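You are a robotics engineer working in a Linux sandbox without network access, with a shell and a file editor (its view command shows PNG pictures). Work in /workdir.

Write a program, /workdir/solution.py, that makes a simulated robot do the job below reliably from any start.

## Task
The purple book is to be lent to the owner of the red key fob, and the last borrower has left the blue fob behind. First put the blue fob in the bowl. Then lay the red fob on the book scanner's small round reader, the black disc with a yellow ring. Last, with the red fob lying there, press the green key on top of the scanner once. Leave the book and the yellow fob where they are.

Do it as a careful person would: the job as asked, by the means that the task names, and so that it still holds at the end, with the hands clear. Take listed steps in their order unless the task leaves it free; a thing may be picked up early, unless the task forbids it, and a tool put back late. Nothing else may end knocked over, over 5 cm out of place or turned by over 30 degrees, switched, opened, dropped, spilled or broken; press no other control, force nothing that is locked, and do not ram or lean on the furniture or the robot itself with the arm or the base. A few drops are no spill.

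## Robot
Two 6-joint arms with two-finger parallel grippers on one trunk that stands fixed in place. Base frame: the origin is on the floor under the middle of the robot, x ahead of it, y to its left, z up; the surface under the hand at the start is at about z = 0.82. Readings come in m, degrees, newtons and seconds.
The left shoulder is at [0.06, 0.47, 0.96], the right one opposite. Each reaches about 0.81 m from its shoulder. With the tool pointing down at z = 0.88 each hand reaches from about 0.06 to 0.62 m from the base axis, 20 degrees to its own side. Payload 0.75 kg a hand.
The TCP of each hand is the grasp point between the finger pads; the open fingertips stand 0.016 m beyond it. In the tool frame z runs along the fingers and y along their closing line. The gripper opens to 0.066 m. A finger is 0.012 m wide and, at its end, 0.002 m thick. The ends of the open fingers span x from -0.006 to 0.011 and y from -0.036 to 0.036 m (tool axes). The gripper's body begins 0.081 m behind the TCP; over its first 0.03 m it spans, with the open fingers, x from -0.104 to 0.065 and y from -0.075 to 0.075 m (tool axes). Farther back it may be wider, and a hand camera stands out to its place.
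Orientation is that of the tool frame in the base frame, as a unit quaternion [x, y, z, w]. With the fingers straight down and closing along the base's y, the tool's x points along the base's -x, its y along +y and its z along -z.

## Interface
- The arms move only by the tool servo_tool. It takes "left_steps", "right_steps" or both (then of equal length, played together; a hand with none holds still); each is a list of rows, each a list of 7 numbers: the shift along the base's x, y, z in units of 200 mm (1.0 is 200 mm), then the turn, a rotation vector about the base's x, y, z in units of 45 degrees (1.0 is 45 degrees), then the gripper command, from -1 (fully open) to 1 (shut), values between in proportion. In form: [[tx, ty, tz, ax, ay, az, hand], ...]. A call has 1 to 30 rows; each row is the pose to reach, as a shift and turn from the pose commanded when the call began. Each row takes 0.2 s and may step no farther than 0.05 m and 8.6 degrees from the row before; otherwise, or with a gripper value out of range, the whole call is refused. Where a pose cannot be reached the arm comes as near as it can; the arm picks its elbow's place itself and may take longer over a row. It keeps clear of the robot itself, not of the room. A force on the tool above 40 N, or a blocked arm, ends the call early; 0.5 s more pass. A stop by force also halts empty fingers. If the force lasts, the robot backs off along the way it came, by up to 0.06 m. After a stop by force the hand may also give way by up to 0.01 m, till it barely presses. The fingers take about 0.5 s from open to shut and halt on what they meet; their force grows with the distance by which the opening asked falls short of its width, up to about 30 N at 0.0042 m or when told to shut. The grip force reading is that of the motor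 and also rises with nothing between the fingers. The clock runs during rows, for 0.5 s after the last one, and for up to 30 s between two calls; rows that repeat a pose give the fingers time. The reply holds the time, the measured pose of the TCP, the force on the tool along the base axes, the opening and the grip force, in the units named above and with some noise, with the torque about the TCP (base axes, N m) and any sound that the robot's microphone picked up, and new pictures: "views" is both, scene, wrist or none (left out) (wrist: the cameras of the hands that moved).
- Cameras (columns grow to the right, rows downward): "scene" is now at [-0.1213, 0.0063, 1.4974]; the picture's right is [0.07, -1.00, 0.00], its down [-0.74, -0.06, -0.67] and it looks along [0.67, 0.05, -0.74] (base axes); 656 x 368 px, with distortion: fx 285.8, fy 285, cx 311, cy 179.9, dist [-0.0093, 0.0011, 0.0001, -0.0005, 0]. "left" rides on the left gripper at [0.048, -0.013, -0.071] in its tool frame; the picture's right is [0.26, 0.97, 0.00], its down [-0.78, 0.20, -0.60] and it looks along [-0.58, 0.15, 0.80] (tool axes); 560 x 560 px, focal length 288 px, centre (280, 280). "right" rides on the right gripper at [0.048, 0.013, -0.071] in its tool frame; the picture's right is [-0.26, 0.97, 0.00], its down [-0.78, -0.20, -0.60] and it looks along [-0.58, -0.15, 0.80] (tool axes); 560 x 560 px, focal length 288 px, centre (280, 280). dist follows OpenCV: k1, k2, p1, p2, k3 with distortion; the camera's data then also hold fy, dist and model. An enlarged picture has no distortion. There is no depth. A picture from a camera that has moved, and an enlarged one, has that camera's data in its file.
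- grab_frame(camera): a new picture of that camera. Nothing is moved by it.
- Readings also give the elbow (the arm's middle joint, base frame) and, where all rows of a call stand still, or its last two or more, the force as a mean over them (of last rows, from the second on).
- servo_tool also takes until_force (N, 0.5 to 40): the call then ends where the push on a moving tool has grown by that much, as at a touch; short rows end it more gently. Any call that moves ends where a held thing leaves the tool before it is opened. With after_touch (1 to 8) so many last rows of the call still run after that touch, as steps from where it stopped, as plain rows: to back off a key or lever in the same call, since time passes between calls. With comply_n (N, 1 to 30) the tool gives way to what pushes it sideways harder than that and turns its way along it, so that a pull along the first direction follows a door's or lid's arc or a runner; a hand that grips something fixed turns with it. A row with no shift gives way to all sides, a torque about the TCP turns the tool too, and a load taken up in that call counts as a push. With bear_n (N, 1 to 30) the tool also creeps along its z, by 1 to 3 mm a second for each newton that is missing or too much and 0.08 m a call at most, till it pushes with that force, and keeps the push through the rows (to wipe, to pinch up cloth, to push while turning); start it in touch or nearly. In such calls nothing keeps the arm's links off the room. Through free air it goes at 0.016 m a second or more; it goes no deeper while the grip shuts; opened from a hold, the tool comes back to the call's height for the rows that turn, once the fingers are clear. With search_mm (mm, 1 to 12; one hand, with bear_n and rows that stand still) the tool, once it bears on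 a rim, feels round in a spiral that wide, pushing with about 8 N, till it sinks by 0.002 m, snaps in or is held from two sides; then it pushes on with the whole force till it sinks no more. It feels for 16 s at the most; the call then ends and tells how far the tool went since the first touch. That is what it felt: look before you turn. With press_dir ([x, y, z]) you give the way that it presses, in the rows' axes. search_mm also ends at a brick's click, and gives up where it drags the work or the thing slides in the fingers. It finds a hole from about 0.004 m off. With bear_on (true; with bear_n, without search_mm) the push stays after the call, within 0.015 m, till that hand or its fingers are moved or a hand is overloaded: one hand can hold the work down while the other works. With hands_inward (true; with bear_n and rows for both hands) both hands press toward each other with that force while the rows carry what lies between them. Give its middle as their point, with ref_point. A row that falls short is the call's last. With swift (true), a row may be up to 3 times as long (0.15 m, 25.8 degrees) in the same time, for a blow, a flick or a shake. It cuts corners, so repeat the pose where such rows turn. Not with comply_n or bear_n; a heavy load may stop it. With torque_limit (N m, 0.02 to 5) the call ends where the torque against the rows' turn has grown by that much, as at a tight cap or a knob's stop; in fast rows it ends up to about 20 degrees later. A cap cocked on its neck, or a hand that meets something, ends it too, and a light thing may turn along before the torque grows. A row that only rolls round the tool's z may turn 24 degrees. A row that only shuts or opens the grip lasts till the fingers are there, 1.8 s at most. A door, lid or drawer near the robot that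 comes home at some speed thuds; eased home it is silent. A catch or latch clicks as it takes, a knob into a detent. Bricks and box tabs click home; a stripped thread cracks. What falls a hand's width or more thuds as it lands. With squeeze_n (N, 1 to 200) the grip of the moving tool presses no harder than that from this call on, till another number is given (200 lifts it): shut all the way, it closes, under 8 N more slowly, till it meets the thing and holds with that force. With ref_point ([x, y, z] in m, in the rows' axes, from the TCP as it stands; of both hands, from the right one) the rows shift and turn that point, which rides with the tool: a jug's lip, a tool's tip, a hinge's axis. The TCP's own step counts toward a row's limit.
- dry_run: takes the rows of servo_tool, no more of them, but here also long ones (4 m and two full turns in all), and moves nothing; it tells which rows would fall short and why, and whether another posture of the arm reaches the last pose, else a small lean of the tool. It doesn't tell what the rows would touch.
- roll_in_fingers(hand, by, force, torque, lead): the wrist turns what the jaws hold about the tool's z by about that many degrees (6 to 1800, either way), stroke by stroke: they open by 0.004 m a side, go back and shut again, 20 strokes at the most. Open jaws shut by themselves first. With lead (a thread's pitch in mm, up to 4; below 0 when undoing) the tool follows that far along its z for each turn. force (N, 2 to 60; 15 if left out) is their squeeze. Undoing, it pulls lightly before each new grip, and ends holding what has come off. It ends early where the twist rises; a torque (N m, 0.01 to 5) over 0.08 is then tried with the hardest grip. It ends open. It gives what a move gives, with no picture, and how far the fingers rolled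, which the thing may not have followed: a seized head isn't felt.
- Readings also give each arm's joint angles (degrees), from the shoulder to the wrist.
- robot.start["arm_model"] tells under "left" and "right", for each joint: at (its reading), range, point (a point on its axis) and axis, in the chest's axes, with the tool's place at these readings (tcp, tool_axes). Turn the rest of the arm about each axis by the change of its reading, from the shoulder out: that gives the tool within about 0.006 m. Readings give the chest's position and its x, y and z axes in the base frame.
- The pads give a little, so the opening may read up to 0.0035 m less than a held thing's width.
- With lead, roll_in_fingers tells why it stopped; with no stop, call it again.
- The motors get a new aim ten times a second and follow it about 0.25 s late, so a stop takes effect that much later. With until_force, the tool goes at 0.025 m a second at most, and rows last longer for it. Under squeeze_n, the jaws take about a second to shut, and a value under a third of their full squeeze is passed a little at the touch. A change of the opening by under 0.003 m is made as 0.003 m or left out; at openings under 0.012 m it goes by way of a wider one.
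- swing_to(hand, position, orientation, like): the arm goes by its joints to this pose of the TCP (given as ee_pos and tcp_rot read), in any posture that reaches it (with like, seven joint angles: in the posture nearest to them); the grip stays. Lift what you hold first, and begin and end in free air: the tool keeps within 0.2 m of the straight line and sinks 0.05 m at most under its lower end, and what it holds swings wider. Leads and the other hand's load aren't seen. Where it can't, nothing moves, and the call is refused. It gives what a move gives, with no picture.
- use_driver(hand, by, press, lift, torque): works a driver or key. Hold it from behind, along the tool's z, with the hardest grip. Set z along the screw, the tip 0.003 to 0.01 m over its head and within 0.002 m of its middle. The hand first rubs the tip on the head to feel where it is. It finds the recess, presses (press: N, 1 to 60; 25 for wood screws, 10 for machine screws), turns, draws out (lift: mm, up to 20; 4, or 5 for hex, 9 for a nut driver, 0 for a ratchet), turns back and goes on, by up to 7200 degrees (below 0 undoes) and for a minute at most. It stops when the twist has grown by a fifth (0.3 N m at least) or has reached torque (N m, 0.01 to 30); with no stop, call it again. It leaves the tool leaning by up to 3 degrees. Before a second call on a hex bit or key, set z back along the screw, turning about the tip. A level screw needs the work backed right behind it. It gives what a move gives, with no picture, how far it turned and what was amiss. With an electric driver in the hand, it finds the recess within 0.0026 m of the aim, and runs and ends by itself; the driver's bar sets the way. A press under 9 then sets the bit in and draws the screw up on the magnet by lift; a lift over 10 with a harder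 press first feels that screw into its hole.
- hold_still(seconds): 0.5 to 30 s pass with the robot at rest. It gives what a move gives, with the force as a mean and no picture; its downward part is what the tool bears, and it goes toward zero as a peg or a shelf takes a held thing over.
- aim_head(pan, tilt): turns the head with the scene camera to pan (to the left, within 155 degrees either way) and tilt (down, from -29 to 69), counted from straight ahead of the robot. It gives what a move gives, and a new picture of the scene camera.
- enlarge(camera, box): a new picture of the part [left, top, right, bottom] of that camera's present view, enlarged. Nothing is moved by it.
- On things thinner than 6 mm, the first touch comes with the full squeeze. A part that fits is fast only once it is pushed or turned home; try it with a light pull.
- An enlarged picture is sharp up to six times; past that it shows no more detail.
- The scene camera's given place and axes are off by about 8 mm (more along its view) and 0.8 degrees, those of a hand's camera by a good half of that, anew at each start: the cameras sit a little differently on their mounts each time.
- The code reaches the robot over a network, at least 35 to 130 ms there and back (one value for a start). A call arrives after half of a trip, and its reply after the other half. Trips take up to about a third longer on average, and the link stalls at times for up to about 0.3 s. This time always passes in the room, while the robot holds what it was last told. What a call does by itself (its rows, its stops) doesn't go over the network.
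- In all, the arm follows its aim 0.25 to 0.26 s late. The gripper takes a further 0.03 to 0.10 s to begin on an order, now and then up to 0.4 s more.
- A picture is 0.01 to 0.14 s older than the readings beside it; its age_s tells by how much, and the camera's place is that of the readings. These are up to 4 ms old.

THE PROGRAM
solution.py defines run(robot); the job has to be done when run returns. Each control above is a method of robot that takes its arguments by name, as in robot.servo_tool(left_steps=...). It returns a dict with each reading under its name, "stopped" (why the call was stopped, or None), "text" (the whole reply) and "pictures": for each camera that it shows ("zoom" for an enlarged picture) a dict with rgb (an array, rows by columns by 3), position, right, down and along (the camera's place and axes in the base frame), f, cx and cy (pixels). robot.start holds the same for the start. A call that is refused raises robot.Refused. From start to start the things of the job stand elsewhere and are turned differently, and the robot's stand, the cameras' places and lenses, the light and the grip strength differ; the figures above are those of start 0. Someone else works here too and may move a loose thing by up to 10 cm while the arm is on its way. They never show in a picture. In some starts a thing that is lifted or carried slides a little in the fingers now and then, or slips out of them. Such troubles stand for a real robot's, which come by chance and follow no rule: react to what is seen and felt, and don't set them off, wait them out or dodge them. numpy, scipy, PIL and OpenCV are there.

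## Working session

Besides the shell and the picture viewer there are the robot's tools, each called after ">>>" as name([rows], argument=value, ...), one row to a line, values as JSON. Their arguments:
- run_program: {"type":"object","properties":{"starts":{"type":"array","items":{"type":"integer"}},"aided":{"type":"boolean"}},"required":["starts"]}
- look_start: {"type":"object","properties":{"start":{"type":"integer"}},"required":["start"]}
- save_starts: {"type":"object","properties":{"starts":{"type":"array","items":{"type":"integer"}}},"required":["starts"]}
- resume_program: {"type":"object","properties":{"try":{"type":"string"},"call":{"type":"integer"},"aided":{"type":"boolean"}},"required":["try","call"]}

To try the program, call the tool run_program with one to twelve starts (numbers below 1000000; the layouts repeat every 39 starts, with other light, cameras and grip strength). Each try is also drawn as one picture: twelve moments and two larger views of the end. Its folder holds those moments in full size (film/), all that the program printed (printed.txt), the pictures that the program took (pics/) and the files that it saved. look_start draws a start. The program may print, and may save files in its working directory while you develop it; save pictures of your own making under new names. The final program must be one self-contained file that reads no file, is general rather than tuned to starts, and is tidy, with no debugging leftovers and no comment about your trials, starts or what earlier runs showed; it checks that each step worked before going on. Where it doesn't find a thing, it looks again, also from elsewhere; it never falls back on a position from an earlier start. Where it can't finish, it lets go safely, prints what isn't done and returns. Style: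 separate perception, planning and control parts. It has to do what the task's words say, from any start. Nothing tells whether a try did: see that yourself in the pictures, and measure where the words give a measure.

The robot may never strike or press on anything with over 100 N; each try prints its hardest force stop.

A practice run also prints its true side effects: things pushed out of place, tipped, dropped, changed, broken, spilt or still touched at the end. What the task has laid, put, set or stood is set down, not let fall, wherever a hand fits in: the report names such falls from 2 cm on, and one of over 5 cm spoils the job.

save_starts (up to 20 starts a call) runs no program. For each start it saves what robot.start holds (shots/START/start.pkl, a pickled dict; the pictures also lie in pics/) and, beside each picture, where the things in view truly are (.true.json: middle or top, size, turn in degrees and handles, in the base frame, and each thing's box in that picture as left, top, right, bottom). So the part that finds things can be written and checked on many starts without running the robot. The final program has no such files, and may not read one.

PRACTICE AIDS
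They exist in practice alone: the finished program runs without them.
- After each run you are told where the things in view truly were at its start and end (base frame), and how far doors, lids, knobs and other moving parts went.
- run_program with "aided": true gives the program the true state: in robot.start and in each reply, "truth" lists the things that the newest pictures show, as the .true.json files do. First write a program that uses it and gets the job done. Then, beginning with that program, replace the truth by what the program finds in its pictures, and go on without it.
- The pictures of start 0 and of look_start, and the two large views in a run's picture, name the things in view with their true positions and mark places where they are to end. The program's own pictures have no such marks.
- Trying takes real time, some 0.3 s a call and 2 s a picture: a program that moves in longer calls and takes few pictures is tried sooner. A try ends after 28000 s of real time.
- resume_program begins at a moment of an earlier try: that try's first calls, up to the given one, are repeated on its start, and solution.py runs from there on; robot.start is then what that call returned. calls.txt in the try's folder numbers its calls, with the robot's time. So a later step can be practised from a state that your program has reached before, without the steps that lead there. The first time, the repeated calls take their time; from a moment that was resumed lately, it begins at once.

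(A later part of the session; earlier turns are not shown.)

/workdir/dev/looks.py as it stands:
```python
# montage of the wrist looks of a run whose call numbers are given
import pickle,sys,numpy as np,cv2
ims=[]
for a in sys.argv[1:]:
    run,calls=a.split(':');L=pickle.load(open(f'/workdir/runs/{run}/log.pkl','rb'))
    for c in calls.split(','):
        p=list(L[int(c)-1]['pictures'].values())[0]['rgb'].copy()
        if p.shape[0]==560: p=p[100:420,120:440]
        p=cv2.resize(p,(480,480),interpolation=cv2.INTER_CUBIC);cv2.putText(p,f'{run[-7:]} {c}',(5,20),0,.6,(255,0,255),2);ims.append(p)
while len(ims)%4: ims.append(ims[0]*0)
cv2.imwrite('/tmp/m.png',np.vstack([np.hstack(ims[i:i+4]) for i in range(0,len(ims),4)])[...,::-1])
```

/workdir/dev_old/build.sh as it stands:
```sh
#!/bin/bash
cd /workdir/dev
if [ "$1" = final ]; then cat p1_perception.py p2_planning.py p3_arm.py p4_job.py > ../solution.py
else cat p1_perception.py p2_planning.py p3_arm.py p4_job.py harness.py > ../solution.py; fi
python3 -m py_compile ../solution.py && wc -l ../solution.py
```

```bash
cd /workdir; python3 dev/summ.py runs/014* | cut -c1-210; grep -v -E 'map' runs/014_start14/trace.txt | cut -c1-170 | awk '/touch_down/{n++} n==4' | head -30;  grep -v -E 'map' runs/014_start14/trace.txt | cut -c1-170 | grep -B22 -A12 -E '^   (69|70) r' | head -60; python3 dev/looks.py 014_start24:44 014_start2:45,70,93 014_start14:45,68,90 014_start0:$(grep ' look ' runs/014_start0/trace.txt | awk 'NR==6{print $2}')
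```

```text
014_start0 o:+0.1/14N/4/w33 o:-1.1/18N/5/w45 o:-1.5/19N/5/w33 h:+1.1/9N/5 K:-2.1/5N/3 | R [-3.8, 1.5, -4.8] 0.2 L [-6.5, -1.3, 11.6] -0.5 | q3 45.0 F 32 {'rea': 0.53, 'blu': 0.86, 'bow': 0.72, 'red': 0.92, 'gre
014_start1 o:-0.4/13N/4/w33 o:+1.4/13N/3/w33 h:+2.5/9N/7 o:+0.7/16N/4/w33 h:-0.7/12N/5 K:-1.7/9N/4 | R [4.5, 3.4, -4.7] 0.8 L [-3.6, 3.0, 7.9] 0.3 | q3 37.0 F 36 {'rea': 0.57, 'blu': 0.85, 'bow': 0.76, 'red': 0
014_start10 o:+2.2/12N/4/w33 o:+4.7/15N/3/w35 o:-0.0/14N/4/w33 h:+1.7/10N/4 K:-2.6/15N/5 | R [-5.6, -3.6, -1.7] -0.3 L [0.5, -0.6, 3.4] -0.6 | q3 38.0 F 33 {'rea': 0.44, 'blu': 0.85, 'bow': 0.65, 'red': 0.86, '
014_start13 o:-0.8/14N/5/w33 h:+3.1/10N/5 o:+0.1/11N/4/w33 o:+0.5/10N/4/w33 h:+1.1/8N/6 K:-1.7/13N/3 | R [0.6, 2.3, -7.4] 0.0 L [2.3, 1.8, -1.8] -0.7 | q3 40.0 F 29 {'rea': 0.43, 'bow': 0.68, 'blu': 0.97, 'red'
014_start14 o:-2.2/11N/5/w33 o:+2.4/12N/3/w45 o:+2.1/14N/4/w39 o:+1.2/12N/3/w33 h:+0.3/12N/6 K:-1.2/13N/3 | R [1.2, 2.0, 4.8] 0.4 L [7.2, -1.7, -4.9] -0.7 | q3 36.0 F 33 {'rea': 0.65, 'blu': 0.88, 'bow': 0.79, 
014_start2 o:-0.3/10N/6/w33 o:-1.3/10N/7/w42 o:-2.6/9N/6/w39 o:-1.4/8N/4/w35 h:+3.5/12N/7 o:+0.1/11N/4/w33 h:+0.4/10N/5 K:-1.9/9N/2 | R [-2.5, -1.8, -2.1] 0.2 L [-5.1, -4.3, -6.3] 0.0 | q3 37.0 F 35 {'rea': 0.6
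014_start24 o:-1.1/10N/5/w33 o:-3.4/7N/5/w48 o:-3.2/11N/6/w50 o:-3.4/10N/5/w48 o:-3.7/9N/7/w49 o:-2.8/12N/10 o:-4.0/7N/8 o:-3.2/13N/9 o:-3.6/9N/8 o:-3.5/12N/9 o:-4.1/12N/6/w48 o:-4.2/11N/9 o:-3.8/13N/10 o:-3.7/
014_start25 h:+0.4/10N/4 h:+3.9/12N/4 h:+2.7/14N/7 o:-1.6/15N/4/w33 h:-0.0/9N/5 K:-1.4/13N/3 | R [-1.3, 3.5, 4.7] 0.6 L [-0.9, -3.4, -3.2] -0.3 | q3 43.0 F 33 {'rea': 0.58, 'blu': 0.86, 'bow': 0.75, 'red': 0.9,
014_start3 o:+1.1/12N/5/w33 h:+4.2/11N/4 h:+5.0/13N/4 o:+2.6/12N/3/w33 h:+1.5/9N/4 K:-1.8/9N/3 | R [1.2, -1.2, -1.9] 0.5 L [-1.1, -8.0, -1.8] -1.0 | q3 37.0 F 28 {'rea': 0.58, 'blu': 0.86, 'bow': 0.74, 'red': 0
014_start4 o:-1.0/9N/4/w33 h:+2.5/9N/5 o:-1.0/17N/4/w33 h:-0.4/11N/5 K:-1.9/5N/2 | R [3.1, -1.2, -3.1] 0.6 L [5.2, 4.0, -1.5] -0.4 | q3 36.0 F 34 {'rea': 0.58, 'blu': 0.79, 'bow': 0.72, 'red': 0.88, 'gre': 0.88
014_start6 o:-1.5/15N/5/w33 o:+0.5/13N/5/w33 h:+3.2/9N/5 o:+0.1/16N/4/w33 h:-0.5/8N/4 K:-2.1/15N/3 | R [-6.3, -3.6, 4.4] 0.2 L [-4.6, -3.5, 0.7] -0.4 | q3 36.0 F 30 {'rea': 0.58, 'blu': 0.86, 'bow': 0.62, 'red'
014_start7 o:-0.5/9N/4/w33 h:+3.0/11N/6 o:-2.3/11N/6/w33 o:-1.6/11N/5/w33 h:+0.3/9N/6 K:-2.2/8N/3 | R [-6.1, 0.6, -1.0] 0.5 L [-5.8, 2.1, -0.1] -1.0 | q3 36.0 F 31 {'rea': 0.54, 'blu': 0.86, 'bow': 0.69, 'red':
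>> touch_down 0.8200686937016466
   92 r 167.1 tip [ 0.3388 -0.0716  0.8213] q [ 63  37  81 -22  67 -74] dq [-0.1 -0.4 -0.7  1.3  2.4 -1.4] F [-1.4, -0.3, 9.4] w 0.051 0.7
   93 r 168.2 tip [ 0.3389 -0.0713  0.8213] q [ 63  37  81 -22  67 -73] dq [-0.1 -0.7 -0.7  1.3  2.5 -1.4] F [-0.9, 3.1, 11.9] w 0.0513 1.2
   94 r 169.2 tip [ 0.3387 -0.0715  0.8213] q [ 64  37  81 -22  67 -73] dq [-0.  -0.2 -0.6  1.2  2.  -1.1] F [-1.9, -2.5, 5.3] w 0.051 1.1
   95 r 174.8 tip [ 0.3376 -0.0726  0.8212] q [ 64  36  82 -22  67 -73] dq [ 0.  -0.3 -0.2  1.1  2.  -1.2] F [1.0, 8.0, 8.5] w 0.0332 6.8
   96 r 176.3 tip [ 0.3375 -0.0727  0.8212] q [ 64  36  82 -22  67 -73] dq [-0.  -0.3 -0.2  1.3  2.  -1.2] F [-4.3, -3.9, 7.8] w 0.0332 7.0
>> move [ 0.3375 -0.0727  0.8562]
   97 r 177.5 tip [ 0.3376 -0.0721  0.8523] q [ 63  33  80 -21  70 -75] dq [-0.1  2.2 -0.1  1.1  1.9 -0.8] F [-1.0, 0.2, -9.4] w 0.033 5.9
   plan Approach(heading=0, lean=20, opening=0.043000000000000003, cost=np.float64(0.15473262415869204), forward=-0.0025, lift=0.0, slant=(0.0, 0.0, 0.0))
>> travel right [ 0.4265 -0.0135  0.875 ]
   98 r 180.2 tip [ 0.4273 -0.0134  0.8807] q [  57   43   58  -19   69 -117] dq [ 0.2 -0.  -0.2  0.2  2.5 -0.1] F [-13.6, -19.2, -0.7] w 0.033 6.7
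>> move [ 0.4265 -0.0135  0.861 ] 0.003
   99 r 181.2 tip [ 0.4263 -0.0127  0.8608] q [  57   44   59  -18   67 -117] dq [ 0.3  0.1 -1.2  0.4  2.7 -0.4] F [1.9, 2.7, 5.9] w 0.033 6.6
 look 100 right tip [ 0.4263 -0.0128  0.8605] mount [0.9 1.9 5.2] 0.4
   sight red fob: [ 0.4301 -0.0137  0.8685] yaw 176 sup 0.93
   sight reader: [ 0.4411 -0.0116  0.8349] yaw 86 sup 0.65
>> move [ 0.4372 -0.0108  0.8499] 0.003
   101 r 183.1 tip [ 0.4373 -0.0111  0.8496] q [  56   47   56  -18   67 -118] dq [ 0.2  0.2 -0.7  0.6  2.9 -0.5] F [-13.7, -19.7, 1.1] w 0.033 6.8
 look 102 right tip [ 0.4375 -0.0111  0.8496] mount [0.9 1.9 5.2] 0.4
   sight red fob: [ 0.4414 -0.0113  0.8579] yaw 175 sup 0.92
   sight reader: [ 0.4406 -0.0111  0.8354] yaw 64 sup 0.65
>> move [ 0.4367 -0.0109  0.8464] 0.003
   103 r 185.0 tip [ 0.4379 -0.0116  0.8454] q [  56   47   57  -18   66 -118] dq [ 0.1  0.2 -1.2  0.8  2.5 -0.9] F [2.4, 3.6, 4.6] w 0.033 6.9
 look 104 right tip [ 0.4378 -0.0118  0.8451] mount [0.9 1.9 5.2] 0.4
   sight red fob: [ 0.4414 -0.0122  0.8534] yaw 176 sup 0.93
   sight reader: [ 0.4404 -0.011   0.8351] yaw 57 sup 0.78
>> move [ 0.4369 -0.0106  0.8411]
   105 r 186.9 tip [ 0.4374 -0.0119  0.8418] q [  56   47   57  -18   65 -117] dq [-0.1  0.1 -1.1  0.5  2.7 -0.5] F [1.5, 0.5, 4.7] w 0.033 6.8
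>> lay_red_on_reader
   plan Approach(heading=20, lean=20, opening=0.041600000000000005, cost=np.float64(0.006093411936979673), forward=-0.0025, lift=0.0, slant=(0.0, 0.0, 0.0))
>> pick_up 20 red fob
   plan Approach(heading=np.float64(318.2259402499176), lean=20, opening=np.float64(0.05160000000000001), cost=np.float64(0.24312371625547072), forward=-0.0025, lift=0.0,
>> travel right [ 0.3427 -0.0691  0.91  ]
   61 r 116.8 tip [ 0.3432 -0.0681  0.9132] q [ 62  32  71 -18  81 -72] dq [-0.4 -0.2 -0.1  1.2  1.7 -0.9] F [-8.8, -18.1, -3.0] w 0.0656 0.0
 look 62 right tip [ 0.3433 -0.0679  0.9132] mount [1.  1.9 5.6] 0.4
   sight red fob: [ 0.3444 -0.0697  0.8255] yaw 146 sup 0.97
   plan Approach(heading=np.float64(326.1306251037003), lean=20, opening=np.float64(0.05160000000000001), cost=np.float64(0.020142556405925185), forward=-0.0025, lift=0.0
>> move [ 0.3423 -0.0683  0.875 ] 0.003
   63 r 119.5 tip [ 0.3415 -0.0686  0.875 ] q [ 63  33  77 -21  74 -77] dq [-0.3 -0.3 -0.7  1.2  2.1 -0.8] F [1.9, 2.6, 5.3] w 0.052 0.0
 look 64 right tip [ 0.3411 -0.0683  0.8748] mount [1.  1.9 5.6] 0.4
   sight red fob: [ 0.3441 -0.069   0.8252] yaw 147 sup 0.93
>> move [ 0.342  -0.0676  0.8447] 0.003
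   65 r 121.7 tip [ 0.3415 -0.0672  0.8454] q [ 63  35  79 -21  70 -75] dq [-0.3 -0.3 -0.8  1.2  2.3 -1.3] F [1.7, 2.3, 5.4] w 0.052 0.0
 look 66 right tip [ 0.3411 -0.067   0.845 ] mount [1.  1.9 5.6] 0.4
   sight red fob: [ 0.3438 -0.0682  0.8247] yaw 147 sup 0.89
>> move [ 0.3417 -0.0668  0.8332] 0.003
   67 r 123.6 tip [ 0.3404 -0.0666  0.8328] q [ 63  36  80 -21  68 -74] dq [-0.2 -0.4 -0.6  1.4  2.1 -1.4] F [1.0, 0.7, 4.9] w 0.052 0.1
 look 68 right tip [ 0.3403 -0.0668  0.8325] mount [1.  1.9 5.6] 0.4
   sight red fob: [ 0.3436 -0.0676  0.8251] yaw 149 sup 0.90
>> move [ 0.3416 -0.0662  0.8236]
   69 r 125.5 tip [ 0.3419 -0.0653  0.8243] q [ 63  37  80 -22  67 -74] dq [-0.2 -0.4 -0.6  1.5  2.1 -1.5] F [2.0, 3.2, 5.7] w 0.052 0.1
>> touch_down 0.8196413337781877
   70 r 126.5 tip [ 0.342  -0.0649  0.8218] q [ 63  37  80 -22  67 -73] dq [-0.2 -0.3 -0.7  1.5  2.2 -1.5] F [1.5, 2.4, 7.0] w 0.0519 0.0
   71 r 127.5 tip [ 0.342  -0.0648  0.8217] q [ 63  37  80 -22  67 -73] dq [-0.2 -0.6 -0.7  1.4  2.3 -1.6] F [-0.6, 0.7, 9.9] w 0.052 0.3
   72 r 128.4 tip [ 0.3423 -0.0645  0.8217] q [ 63  37  80 -22  67 -73] dq [-0.2 -0.9 -0.7  1.4  2.4 -1.8] F [1.7, 7.5, 14.3] w 0.0527 2.3
   73 r 129.5 tip [ 0.3421 -0.0647  0.8218] q [ 64  37  80 -22  67 -73] dq [-0.1 -0.4 -0.6  1.2  1.9 -1.4] F [-0.2, 2.1, 7.5] w 0.0524 0.6
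   74 r 135.7 tip [ 0.3394 -0.0691  0.8213] q [ 64  37  80 -22  68 -73] dq [-0.1 -0.5 -0.2  1.3  2.7 -1.4] F [-4.3, -2.9, 12.6] w 0.0389 6.0
   75 r 136.7 tip [ 0.3394 -0.0692  0.8213] q [ 64  37  80 -22  67 -73] dq [-0.1 -0.6 -0.1  1.3  2.7 -1.4] F [-4.1, -2.2, 12.4] w 0.0386 6.5
>> move [ 0.3394 -0.0692  0.8563]
   76 r 137.9 tip [ 0.3385 -0.0697  0.8501] q [ 64  34  79 -21  71 -75] dq [-0.1  2.   0.2  1.1  1.5 -0.8] F [1.1, 2.3, -8.9] w 0.0267 0.0
   plan Approach(heading=10, lean=20, opening=0.0367, cost=np.float64(0.19052562648298074), forward=-0.0025, lift=0.0, slant=(0.0, 0.0, 0.0))
>> travel right [ 0.4386 -0.0137  0.875 ]
   77 r 140.9 tip [ 0.4387 -0.014   0.8806] q [  56   42   59  -16   65 -129] dq [ 0.1 -0.  -0.3  0.3  2.7 -0.1] F [-13.6, -18.7, 0.0] w 0.0 0.0
>> survey
   78 r 142.9 tip [ 0.4434 -0.0163  0.9941] q [  55   43   36  -16   87 -134] dq [ 0.1  1.3 -2.3 -0.2  3.2 -0.2] F [-17.3, -25.8, -9.6] w 0.01 0.2
```

View /tmp/m.png

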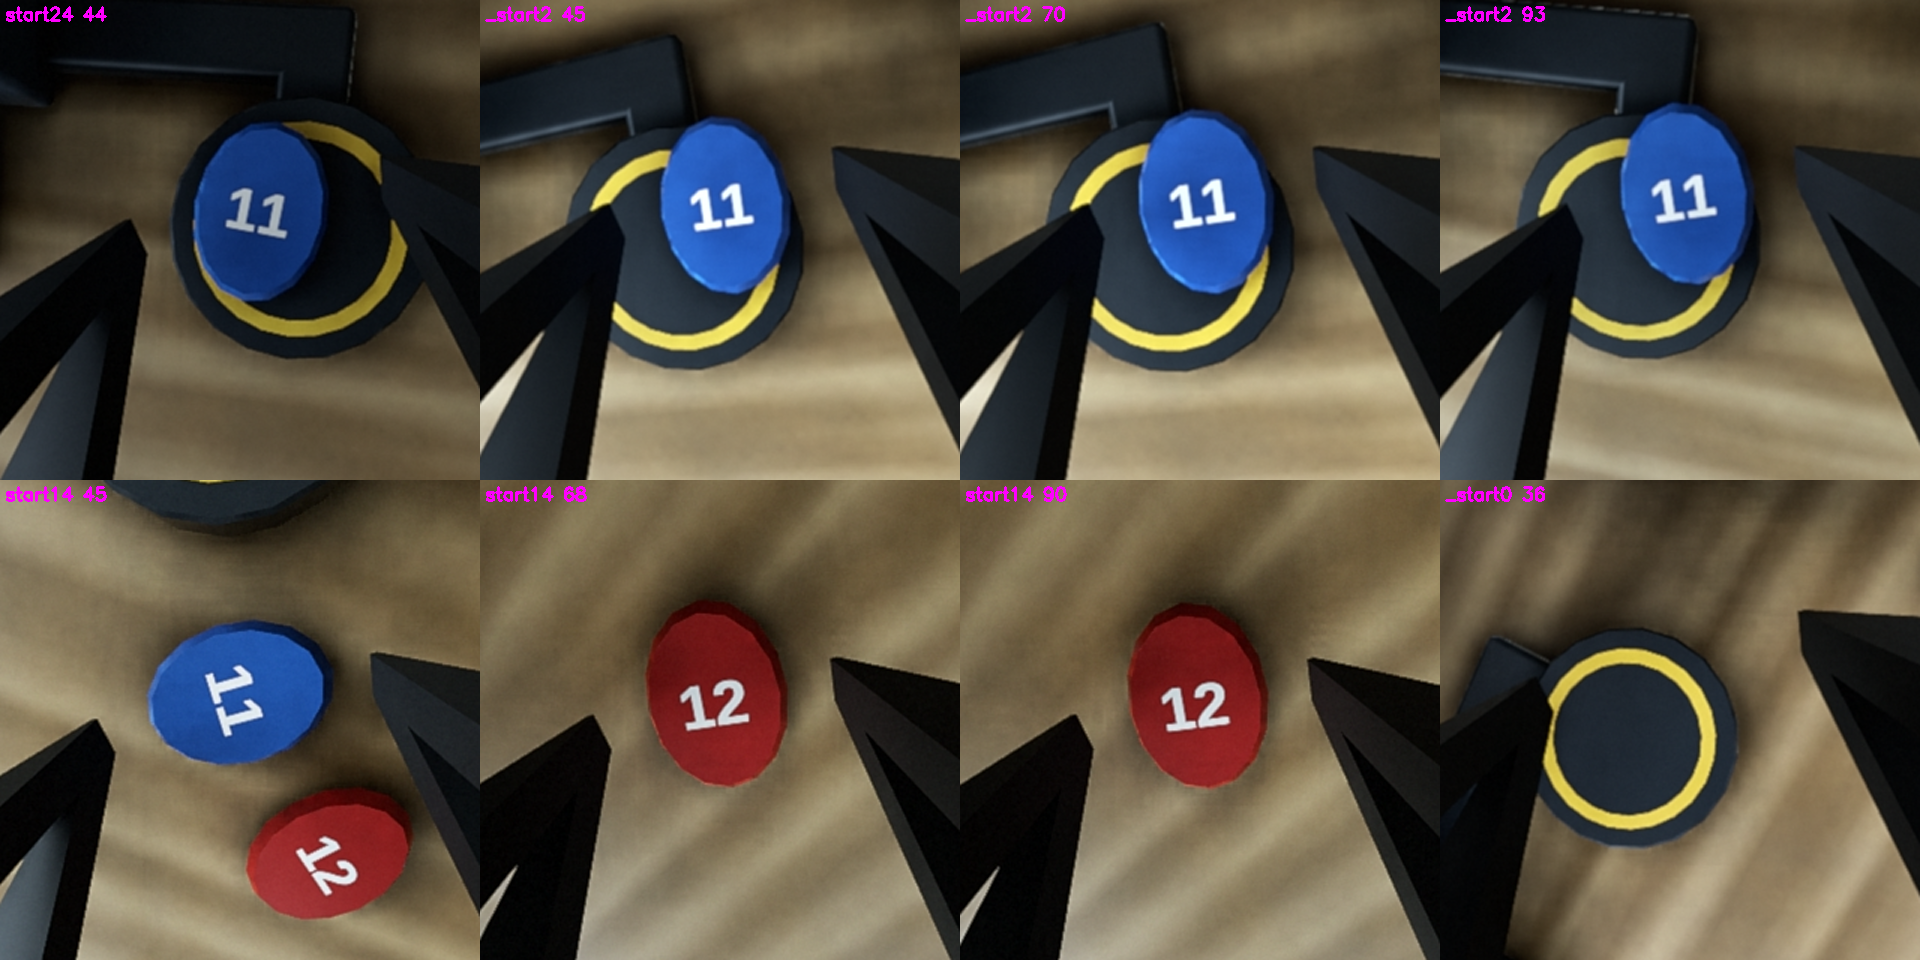

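```bash
cd /workdir; ls; ls dev runs; cat dev/build.sh; wc -l dev/p*.py
```

```text
__pycache__
dev
dev_old
pics
runs
shots
show.py
solution.py
start0
dev:
build.sh
col.py
harness.py
inject.py
lib0.py
lib1.py
looks.py
mkx.py
mont.py
p1_perception.py
p2_planning.py
p3_arm.py
p4_job.py
per0.py
summ.py
t1.py
t2.py
t3.py
t4.py
t5.py
t6.py
t7.py
x1.py

runs:
003_start0
004_start0
005_start0
006_start0
007_start0
008_start0
008_start1
008_start2
008_start3
009_start10
009_start11
009_start12
009_start13
009_start14
009_start15
009_start4
009_start5
009_start6
009_start7
009_start8
009_start9
010_start8
011_start12
011_start16
011_start17
011_start18
011_start19
011_start20
011_start21
011_start22
011_start23
011_start5
011_start8
011_start9
012_start8
013_start8
014_start0
014_start1
014_start10
014_start13
014_start14
014_start2
014_start24
014_start25
014_start3
014_start4
014_start6
014_start7
#!/bin/bash
cd /workdir/dev
cat p1_perception.py p2_planning.py p3_arm.py p4_job.py > ../solution.py
if [ "$1" != final ]; then cat harness.py >> ../solution.py; fi
if [ "$1" = inject ]; then cat inject.py >> ../solution.py; echo "$2" >> ../solution.py; fi
python3 -m py_compile ../solution.py && wc -l ../solution.py
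  327 dev/p1_perception.py
  346 dev/p2_planning.py
  185 dev/p3_arm.py
  286 dev/p4_job.py
   58 dev/per0.py
 1202 total
```

```bash
cd /workdir; cat dev/p1_perception.py
```

```text
"""Lend a book: blue fob into the bowl, red fob onto the reader, then the green key.

The head camera gives a rough map of the desk. Each hand then works with its own
camera on top, so that it looks straight down between the fingertips, and measures
its target against those fingertips. The right hand moves the fobs, the left one
presses the key. Lengths are in metres, angles in degrees, places in the base frame.
"""
from collections import Counter
from dataclasses import dataclass, replace
from itertools import product

import cv2
import numpy as np
from scipy.ndimage import map_coordinates
from scipy.optimize import least_squares
from scipy.spatial.transform import Rotation

UP = np.array([0.0, 0.0, 1.0])


class Setback(Exception):
    """A step went wrong; it may be tried again after a new look."""


def about_z(angle):
    c, s = np.cos(np.radians(angle)), np.sin(np.radians(angle))
    return np.array([[c, -s, 0], [s, c, 0], [0, 0, 1]])


def about_y(angle):
    c, s = np.cos(np.radians(angle)), np.sin(np.radians(angle))
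    return np.array([[c, 0, s], [0, 1, 0], [-s, 0, c]])


def bearing(vector):
    return np.degrees(np.arctan2(vector[1], vector[0]))


def turn_between(a, b):
    return abs((a - b + 180) % 360 - 180)


def apart(a, b):
    """Level distance between two places."""
    return float(np.hypot(a[0] - b[0], a[1] - b[1]))


# ------------------------------------------------------------------ the things


@dataclass(frozen=True)
class Shape:
    """An upright elliptic puck, or a level circle, as it shows in a picture."""
    name: str
    colour: str
    long: float       # half axes
    short: float
    wall: float       # height of the side wall that shows in the same colour
    filled: tuple     # radii between which the colour is seen
    empty: tuple      # radii between which it is not
    seen: float       # share of the outline that has to show


BLUE_FOB = Shape("blue fob", "blue", 0.0214, 0.0158, 0.007, (0, 0.016), (0.027, 0.033), 0.50)
RED_FOB = replace(BLUE_FOB, name="red fob", colour="red")
YELLOW_FOB = replace(BLUE_FOB, name="yellow fob", colour="yellow")
RING = Shape("reader", "yellow", 0.0279, 0.0279, 0.0, (0.023, 0.027), (0.030, 0.034), 0.42)
GREEN_KEY = Shape("green key", "green", 0.0128, 0.0128, 0.005, (0, 0.012), (0.018, 0.023), 0.55)
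BOWL = Shape("bowl", "white", 0.074, 0.074, 0.0, (0.040, 0.067), (0.081, 0.093), 0.38)
FOBS = (BLUE_FOB, RED_FOB, YELLOW_FOB)

DESK_Z = 0.82
DESK_MIDDLE, DESK_RADIUS = np.array([0.47, -0.10, DESK_Z]), 0.42
FOB_HEIGHT = 0.009
READER_Z, READER_RADIUS = DESK_Z + 0.015, 0.033
KEY_Z = DESK_Z + 0.120
BOWL_RIM_Z, BOWL_FLOOR_Z = DESK_Z + 0.068, DESK_Z + 0.0065
BOWL_FLOOR_RADIUS, BOWL_FOOT_RADIUS = 0.025, 0.030
BOWL_DEPTH = BOWL_RIM_Z - BOWL_FLOOR_Z

# The scanner in its own axes, counted from the middle of its reader.
KEY_FROM_READER = np.array([0.093, 0.170, KEY_Z - READER_Z])
BLUE_KEY_FROM_READER = KEY_FROM_READER - [0, 0.060, 0]
SLIP_FROM_READER = np.array([0.0, 0.140, 0.015])
SCANNER_BLOCKS = (  # x from, x to, y from, y to, height over the desk
    (0.060, 0.170, 0.078, 0.205, 0.125),    # housing with the keys
    (0.040, 0.060, 0.078, 0.205, 0.100),    # display
    (0.020, 0.040, 0.078, 0.205, 0.075),
    (-0.025, 0.020, 0.095, 0.185, 0.045),   # slip tray
    (0.030, 0.052, -0.010, 0.078, 0.010),   # the reader's bracket
    (0.000, 0.118, 0.205, 0.390, 0.048),    # book
    (-0.130, 0.130, 0.240, 0.500, 0.015),   # book pad
)

# The fingertips in the tool frame.
TIP_Z = 0.016
TIP_FRONT_X, TIP_BACK_X = 0.0072, -0.0024
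FULL_OPENING = 0.066


# ------------------------------------------------------------------ perception


@dataclass
class Sighting:
    top: np.ndarray   # middle of the top face
    yaw: float        # direction of the long axis
    support: float    # share of the outline that was found in the picture


def balanced(rgb):
    """The picture without its colour cast, judged by the wood of the desk."""
    rgb = rgb.astype(np.float32)
    r, g, b = np.moveaxis(rgb + 1, -1, 0)
    wood = (r > 50) & (r < 245) & (g > 0.68 * r) & (g < r) & (b > 0.55 * g) & (b < 0.82 * g)
    if wood.mean() < 0.05:
        return rgb
    typical = np.median(rgb[wood], axis=0)
    gains = np.array([1.0, 0.84, 0.59]) * typical[0] / typical
    return rgb * (gains * np.clip(145 / typical[0], 0.8, 1.3)).astype(np.float32)


class View:
    """A picture with a pinhole model of its camera."""

    def __init__(self, picture, shift=0.0, roll=0.0):
        self.rgb = balanced(picture["rgb"])
        self.position = np.asarray(picture["position"], float) + shift
        u, _, vt = np.linalg.svd(np.column_stack([picture[k] for k in ("right", "down", "along")]))
        self.axes = u @ vt @ about_z(roll)
        self.f = picture["f"]
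        self.centre = np.array([picture["cx"], picture["cy"]]) - 0.5

    def project(self, points):
        local = (np.asarray(points) - self.position) @ self.axes
        return self.centre + self.f * local[..., :2] / np.maximum(local[..., 2:], 1e-3)

    def along_ray(self, point, z):
        """Where the line of sight through a point has the height z."""
        ray = point - self.position
        return self.position + ray * (z - self.position[2]) / ray[2]


def sample(image, pixels, outside=0.0):
    return map_coordinates(image, [pixels[..., 1], pixels[..., 0]], order=1, cval=outside)


def ramp(value, low, high):
    return np.clip((value - low) / (high - low), 0, 1)


def colour_share(rgb, colour):
    """How surely each pixel has the colour, from 0 to 1."""
    r, g, b = np.moveaxis(cv2.GaussianBlur(rgb, (0, 0), 0.8) + 1, -1, 0)
    if colour == "red":
        return ramp(g / r, 0.68, 0.50) * ramp((g - b) / r, 0.22, 0.12) * ramp(r, 40, 70)
    if colour == "blue":
        return ramp(r / b, 0.60, 0.45) * ramp(g / b, 0.88, 0.78) * ramp(b, 55, 90)
    if colour == "green":
        return ramp(r / g, 0.85, 0.68) * ramp(b / g, 0.98, 0.85) * ramp(g, 30, 55)
    if colour == "yellow":
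        return ramp(b / g, 0.68, 0.50) * ramp(g / r, 0.66, 0.76) * ramp(g, 70, 110)
    low, high = np.minimum(np.minimum(r, g), b), np.maximum(np.maximum(r, g), b)
    return ramp(low / high, 0.74, 0.84) * ramp(low, 75, 115)


def colour_strength(rgb, colour):
    """A measure that is linear in the pixel values and drops at the colour's edge."""
    r, g, b = np.moveaxis(cv2.GaussianBlur(rgb, (0, 0), 0.8), -1, 0)
    strength = {"red": r - 1.35 * g + 0.35 * b, "blue": b - r, "green": g - 0.3 * r - 0.7 * b,
                "yellow": 0.5 * (r + g) - b, "white": 2 * b - r}[colour]
    return np.maximum(strength, 0)


def outline(view, shape, top, yaw):
    """Pixels on the silhouette of a shape, and their outward normals."""
    turn = np.linspace(0, 2 * np.pi, 72, endpoint=False)
    outward = np.column_stack([np.cos(turn), np.sin(turn), np.zeros_like(turn)])
    half_axes = np.array([shape.long, shape.short, 0])
    stretched = outward @ about_z(yaw) * half_axes
    stretched /= np.linalg.norm(stretched, axis=1, keepdims=True)
    points = top + (stretched * half_axes) @ about_z(yaw).T
    points[:, 2] -= shape.wall * (np.sum(outward * (view.position - points), axis=1) > 0)
    pixels = view.project(points)
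    tangent = view.project(points + 0.0002 * np.cross(UP, outward)) - pixels
    normals = np.column_stack([-tangent[:, 1], tangent[:, 0]])
    return pixels, normals / (np.linalg.norm(normals, axis=1, keepdims=True) + 1e-12)


def edge_points(strength, pixels, normals, reach):
    """The steepest drop of the strength along each normal, and whether it is a clear one."""
    steps = np.arange(-reach - 1, reach + 1.01, 0.25)
    profile = sample(strength, pixels[:, None] + steps[:, None] * normals[:, None], np.nan)
    drop, steps = profile[:, :-8] - profile[:, 8:], steps[4:-4]
    clear = np.isfinite(drop).all(axis=1)
    drop = np.nan_to_num(drop)
    peak, at = drop.max(axis=1), steps[drop.argmax(axis=1)]
    weight = np.maximum(drop - 0.6 * peak[:, None], 0) * (abs(steps - at[:, None]) < 3) + 1e-9
    offset = (weight * steps).sum(axis=1) / weight.sum(axis=1)
    clear &= peak > max(0.25 * np.percentile(peak, 80), 4)
    return pixels + offset[:, None] * normals, clear


def fit_outline(view, strength, shape, top, yaw, height_doubt):
    """Fit a shape to the edges near a first guess; its size tells how far away it is."""
    first = np.append(top, yaw)
    state = first.copy()
    pixels_per_m = view.f / np.linalg.norm(top - view.position)
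    tolerance = max(1.0, 0.035 * shape.long * pixels_per_m)
    for share in (0.25, 0.15, 0.08, 0.08):
        pixels, normals = outline(view, shape, state[:3], state[3])
        reach = max(3, round(share * shape.long * pixels_per_m))
        edges, clear = edge_points(strength, pixels, normals, reach)
        if clear.sum() < 15:
            return Sighting(top, yaw, 0.0)

        def misses(x):
            return np.sum((outline(view, shape, x[:3], x[3])[0] - edges) * normals, axis=1)[clear]

        def residuals(x):
            return np.append(misses(x), [(x[2] - first[2]) / height_doubt, (x[3] - yaw) / 200])

        state = least_squares(residuals, state, loss="cauchy", f_scale=0.6 * tolerance,
                              x_scale=[0.001, 0.001, 0.001, 3], max_nfev=25).x
    return Sighting(state[:3], state[3], float(np.sum(abs(misses(state)) < tolerance) / len(pixels)))


def find(view, shape, level, around, radius, height_doubt=0.01):
    """All sightings of a shape whose top is near a level and a place, the best first."""
    cell = max(0.001, shape.long / 25)
    margin = shape.empty[1]
    span = np.arange(-radius - margin, radius + margin, cell)
    dx, dy = np.meshgrid(span, span, indexing="ij")
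    grid = np.stack([around[0] + dx, around[1] + dy, np.full_like(dx, level)], axis=-1)
    plan = sample(colour_share(view.rgb, shape.colour), view.project(grid)).astype(np.float32)

    ticks = np.arange(-round(margin / cell), round(margin / cell) + 1) * cell
    distance = np.hypot(*np.meshgrid(ticks, ticks))
    filled, empty = ((distance >= a) & (distance <= b) for a, b in (shape.filled, shape.empty))
    score = cv2.filter2D(plan, -1, (filled / filled.sum() - empty / empty.sum()).astype(np.float32))
    score[np.hypot(dx, dy) > radius] = 0

    strength = colour_strength(view.rgb, shape.colour)
    sightings = []
    for _ in range(4):
        best = np.unravel_index(score.argmax(), score.shape)
        if score[best] < 0.25:
            break
        offsets = grid[..., :2] - grid[best][:2]
        away = np.linalg.norm(offsets, axis=-1)
        score[away < 1.5 * shape.long] = 0
        near = away < shape.empty[0]
        spread = np.cov(offsets[near].T, aweights=plan[near] + 1e-6)
        yaw = bearing(np.linalg.eigh(spread)[1][:, 1])
        sighting = fit_outline(view, strength, shape, grid[best], yaw, height_doubt)
        size_error = abs(sighting.top[2] - level) / (view.position[2] - level)
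        if sighting.support >= shape.seen and size_error < 0.2:
            sightings.append(sighting)
    return sorted(sightings, key=lambda s: -s.support)


def find_at_level(view, shape, level, around, radius):
    """Like find, for a view from so far off that the known level says more than the size."""
    sightings = find(view, shape, level, around, radius, height_doubt=0.02)
    return [replace(s, top=view.along_ray(s.top, level)) for s in sightings]


def find_scanner(view):
    """The reader and the green key, as the pair that lies as they do on the scanner."""
    pairs = []
    for key in find_at_level(view, GREEN_KEY, KEY_Z, DESK_MIDDLE, DESK_RADIUS):
        for ring in find_at_level(view, RING, READER_Z, key.top, 0.23):
            if abs(apart(key.top, ring.top) - np.hypot(*KEY_FROM_READER[:2])) < 0.015:
                pairs.append((ring, key))
    return max(pairs, key=lambda pair: pair[0].support + pair[1].support, default=None)


def shows_paper(view, place):
    """Whether a patch of white paper lies at a place."""
    ticks = np.linspace(-0.015, 0.015, 15)
    patch = place + np.stack(np.meshgrid(ticks, ticks, [0.0]), axis=-1).reshape(-1, 3)
    return sample(colour_share(view.rgb, "white"), view.project(patch)).mean() > 0.25


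def fingertip_edges(opening):
    """Points on the edges that outline both fingertips, and the edges' directions (tool frame)."""
    points, directions = [], []
    for side in (-1, 1):
        front = np.array([TIP_FRONT_X, side * opening / 2, TIP_Z])
        back = np.array([TIP_BACK_X, side * opening / 2, TIP_Z])
        outer = front + [0, side * 0.0012, 0]
        for start, end in ((outer + [0.0063, side * 0.0066, -0.025], outer), (front, back),
                           (back, back + [-0.0043, 0, -0.025])):
            share = np.linspace(0.08, 0.92, 12)[:, None]
            points.append(start + share * (end - start))
            directions.append(np.tile(side * (start - end), (len(share), 1)))
    return np.vstack(points), np.vstack(directions)


def camera_mount_error(view, tcp, rotation, opening, brightest):
    """How a hand camera sits off its given place: a shift (tool frame) and a roll about its axis.

    They are the ones that lay the fingertips' edges on the dark fingers in the picture.
    """
    points, directions = fingertip_edges(opening)
    points, directions = tcp + points @ rotation.T, directions @ rotation.T
    tangent = view.project(points + 0.01 * directions) - view.project(points)
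    normals = np.column_stack([tangent[:, 1], -tangent[:, 0]])
    normals /= np.linalg.norm(normals, axis=1, keepdims=True)
    image = cv2.GaussianBlur(brightest, (0, 0), 0.8)
    scale = cv2.GaussianBlur(cv2.dilate(image, np.ones((13, 13))), (0, 0), 3) + 20
    shift, roll = np.zeros(3), 0.0
    for step, count, roll_step, reach in ((0.0012, 11, 1.0, 2.5), (0.0004, 5, 0.4, 1.5), (0.0001, 4, 0.1, 1.3)):
        ticks = np.arange(-count, count + 1) * step
        shifts = shift + np.stack(np.meshgrid(ticks, ticks, ticks), axis=-1).reshape(-1, 3)
        unrolled = view.project(points - (shifts @ rotation.T)[:, None]) - view.centre
        rolls, scores = roll + np.arange(-2, 3) * roll_step, []
        for angle in rolls:
            pixels = view.centre + unrolled @ about_z(angle)[:2, :2]
            contrast = sample(image, pixels + reach * normals) - sample(image, pixels - reach * normals)
            contrast /= sample(scale, pixels, 255.0)
            scores.append(np.tanh(2 * contrast).mean(axis=1) - 300 * np.sum(shifts ** 2, axis=1))
        best_roll, best_shift = np.unravel_index(np.argmax(scores), np.shape(scores))
        shift, roll = shifts[best_shift], rolls[best_roll]
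    return shift, roll
```

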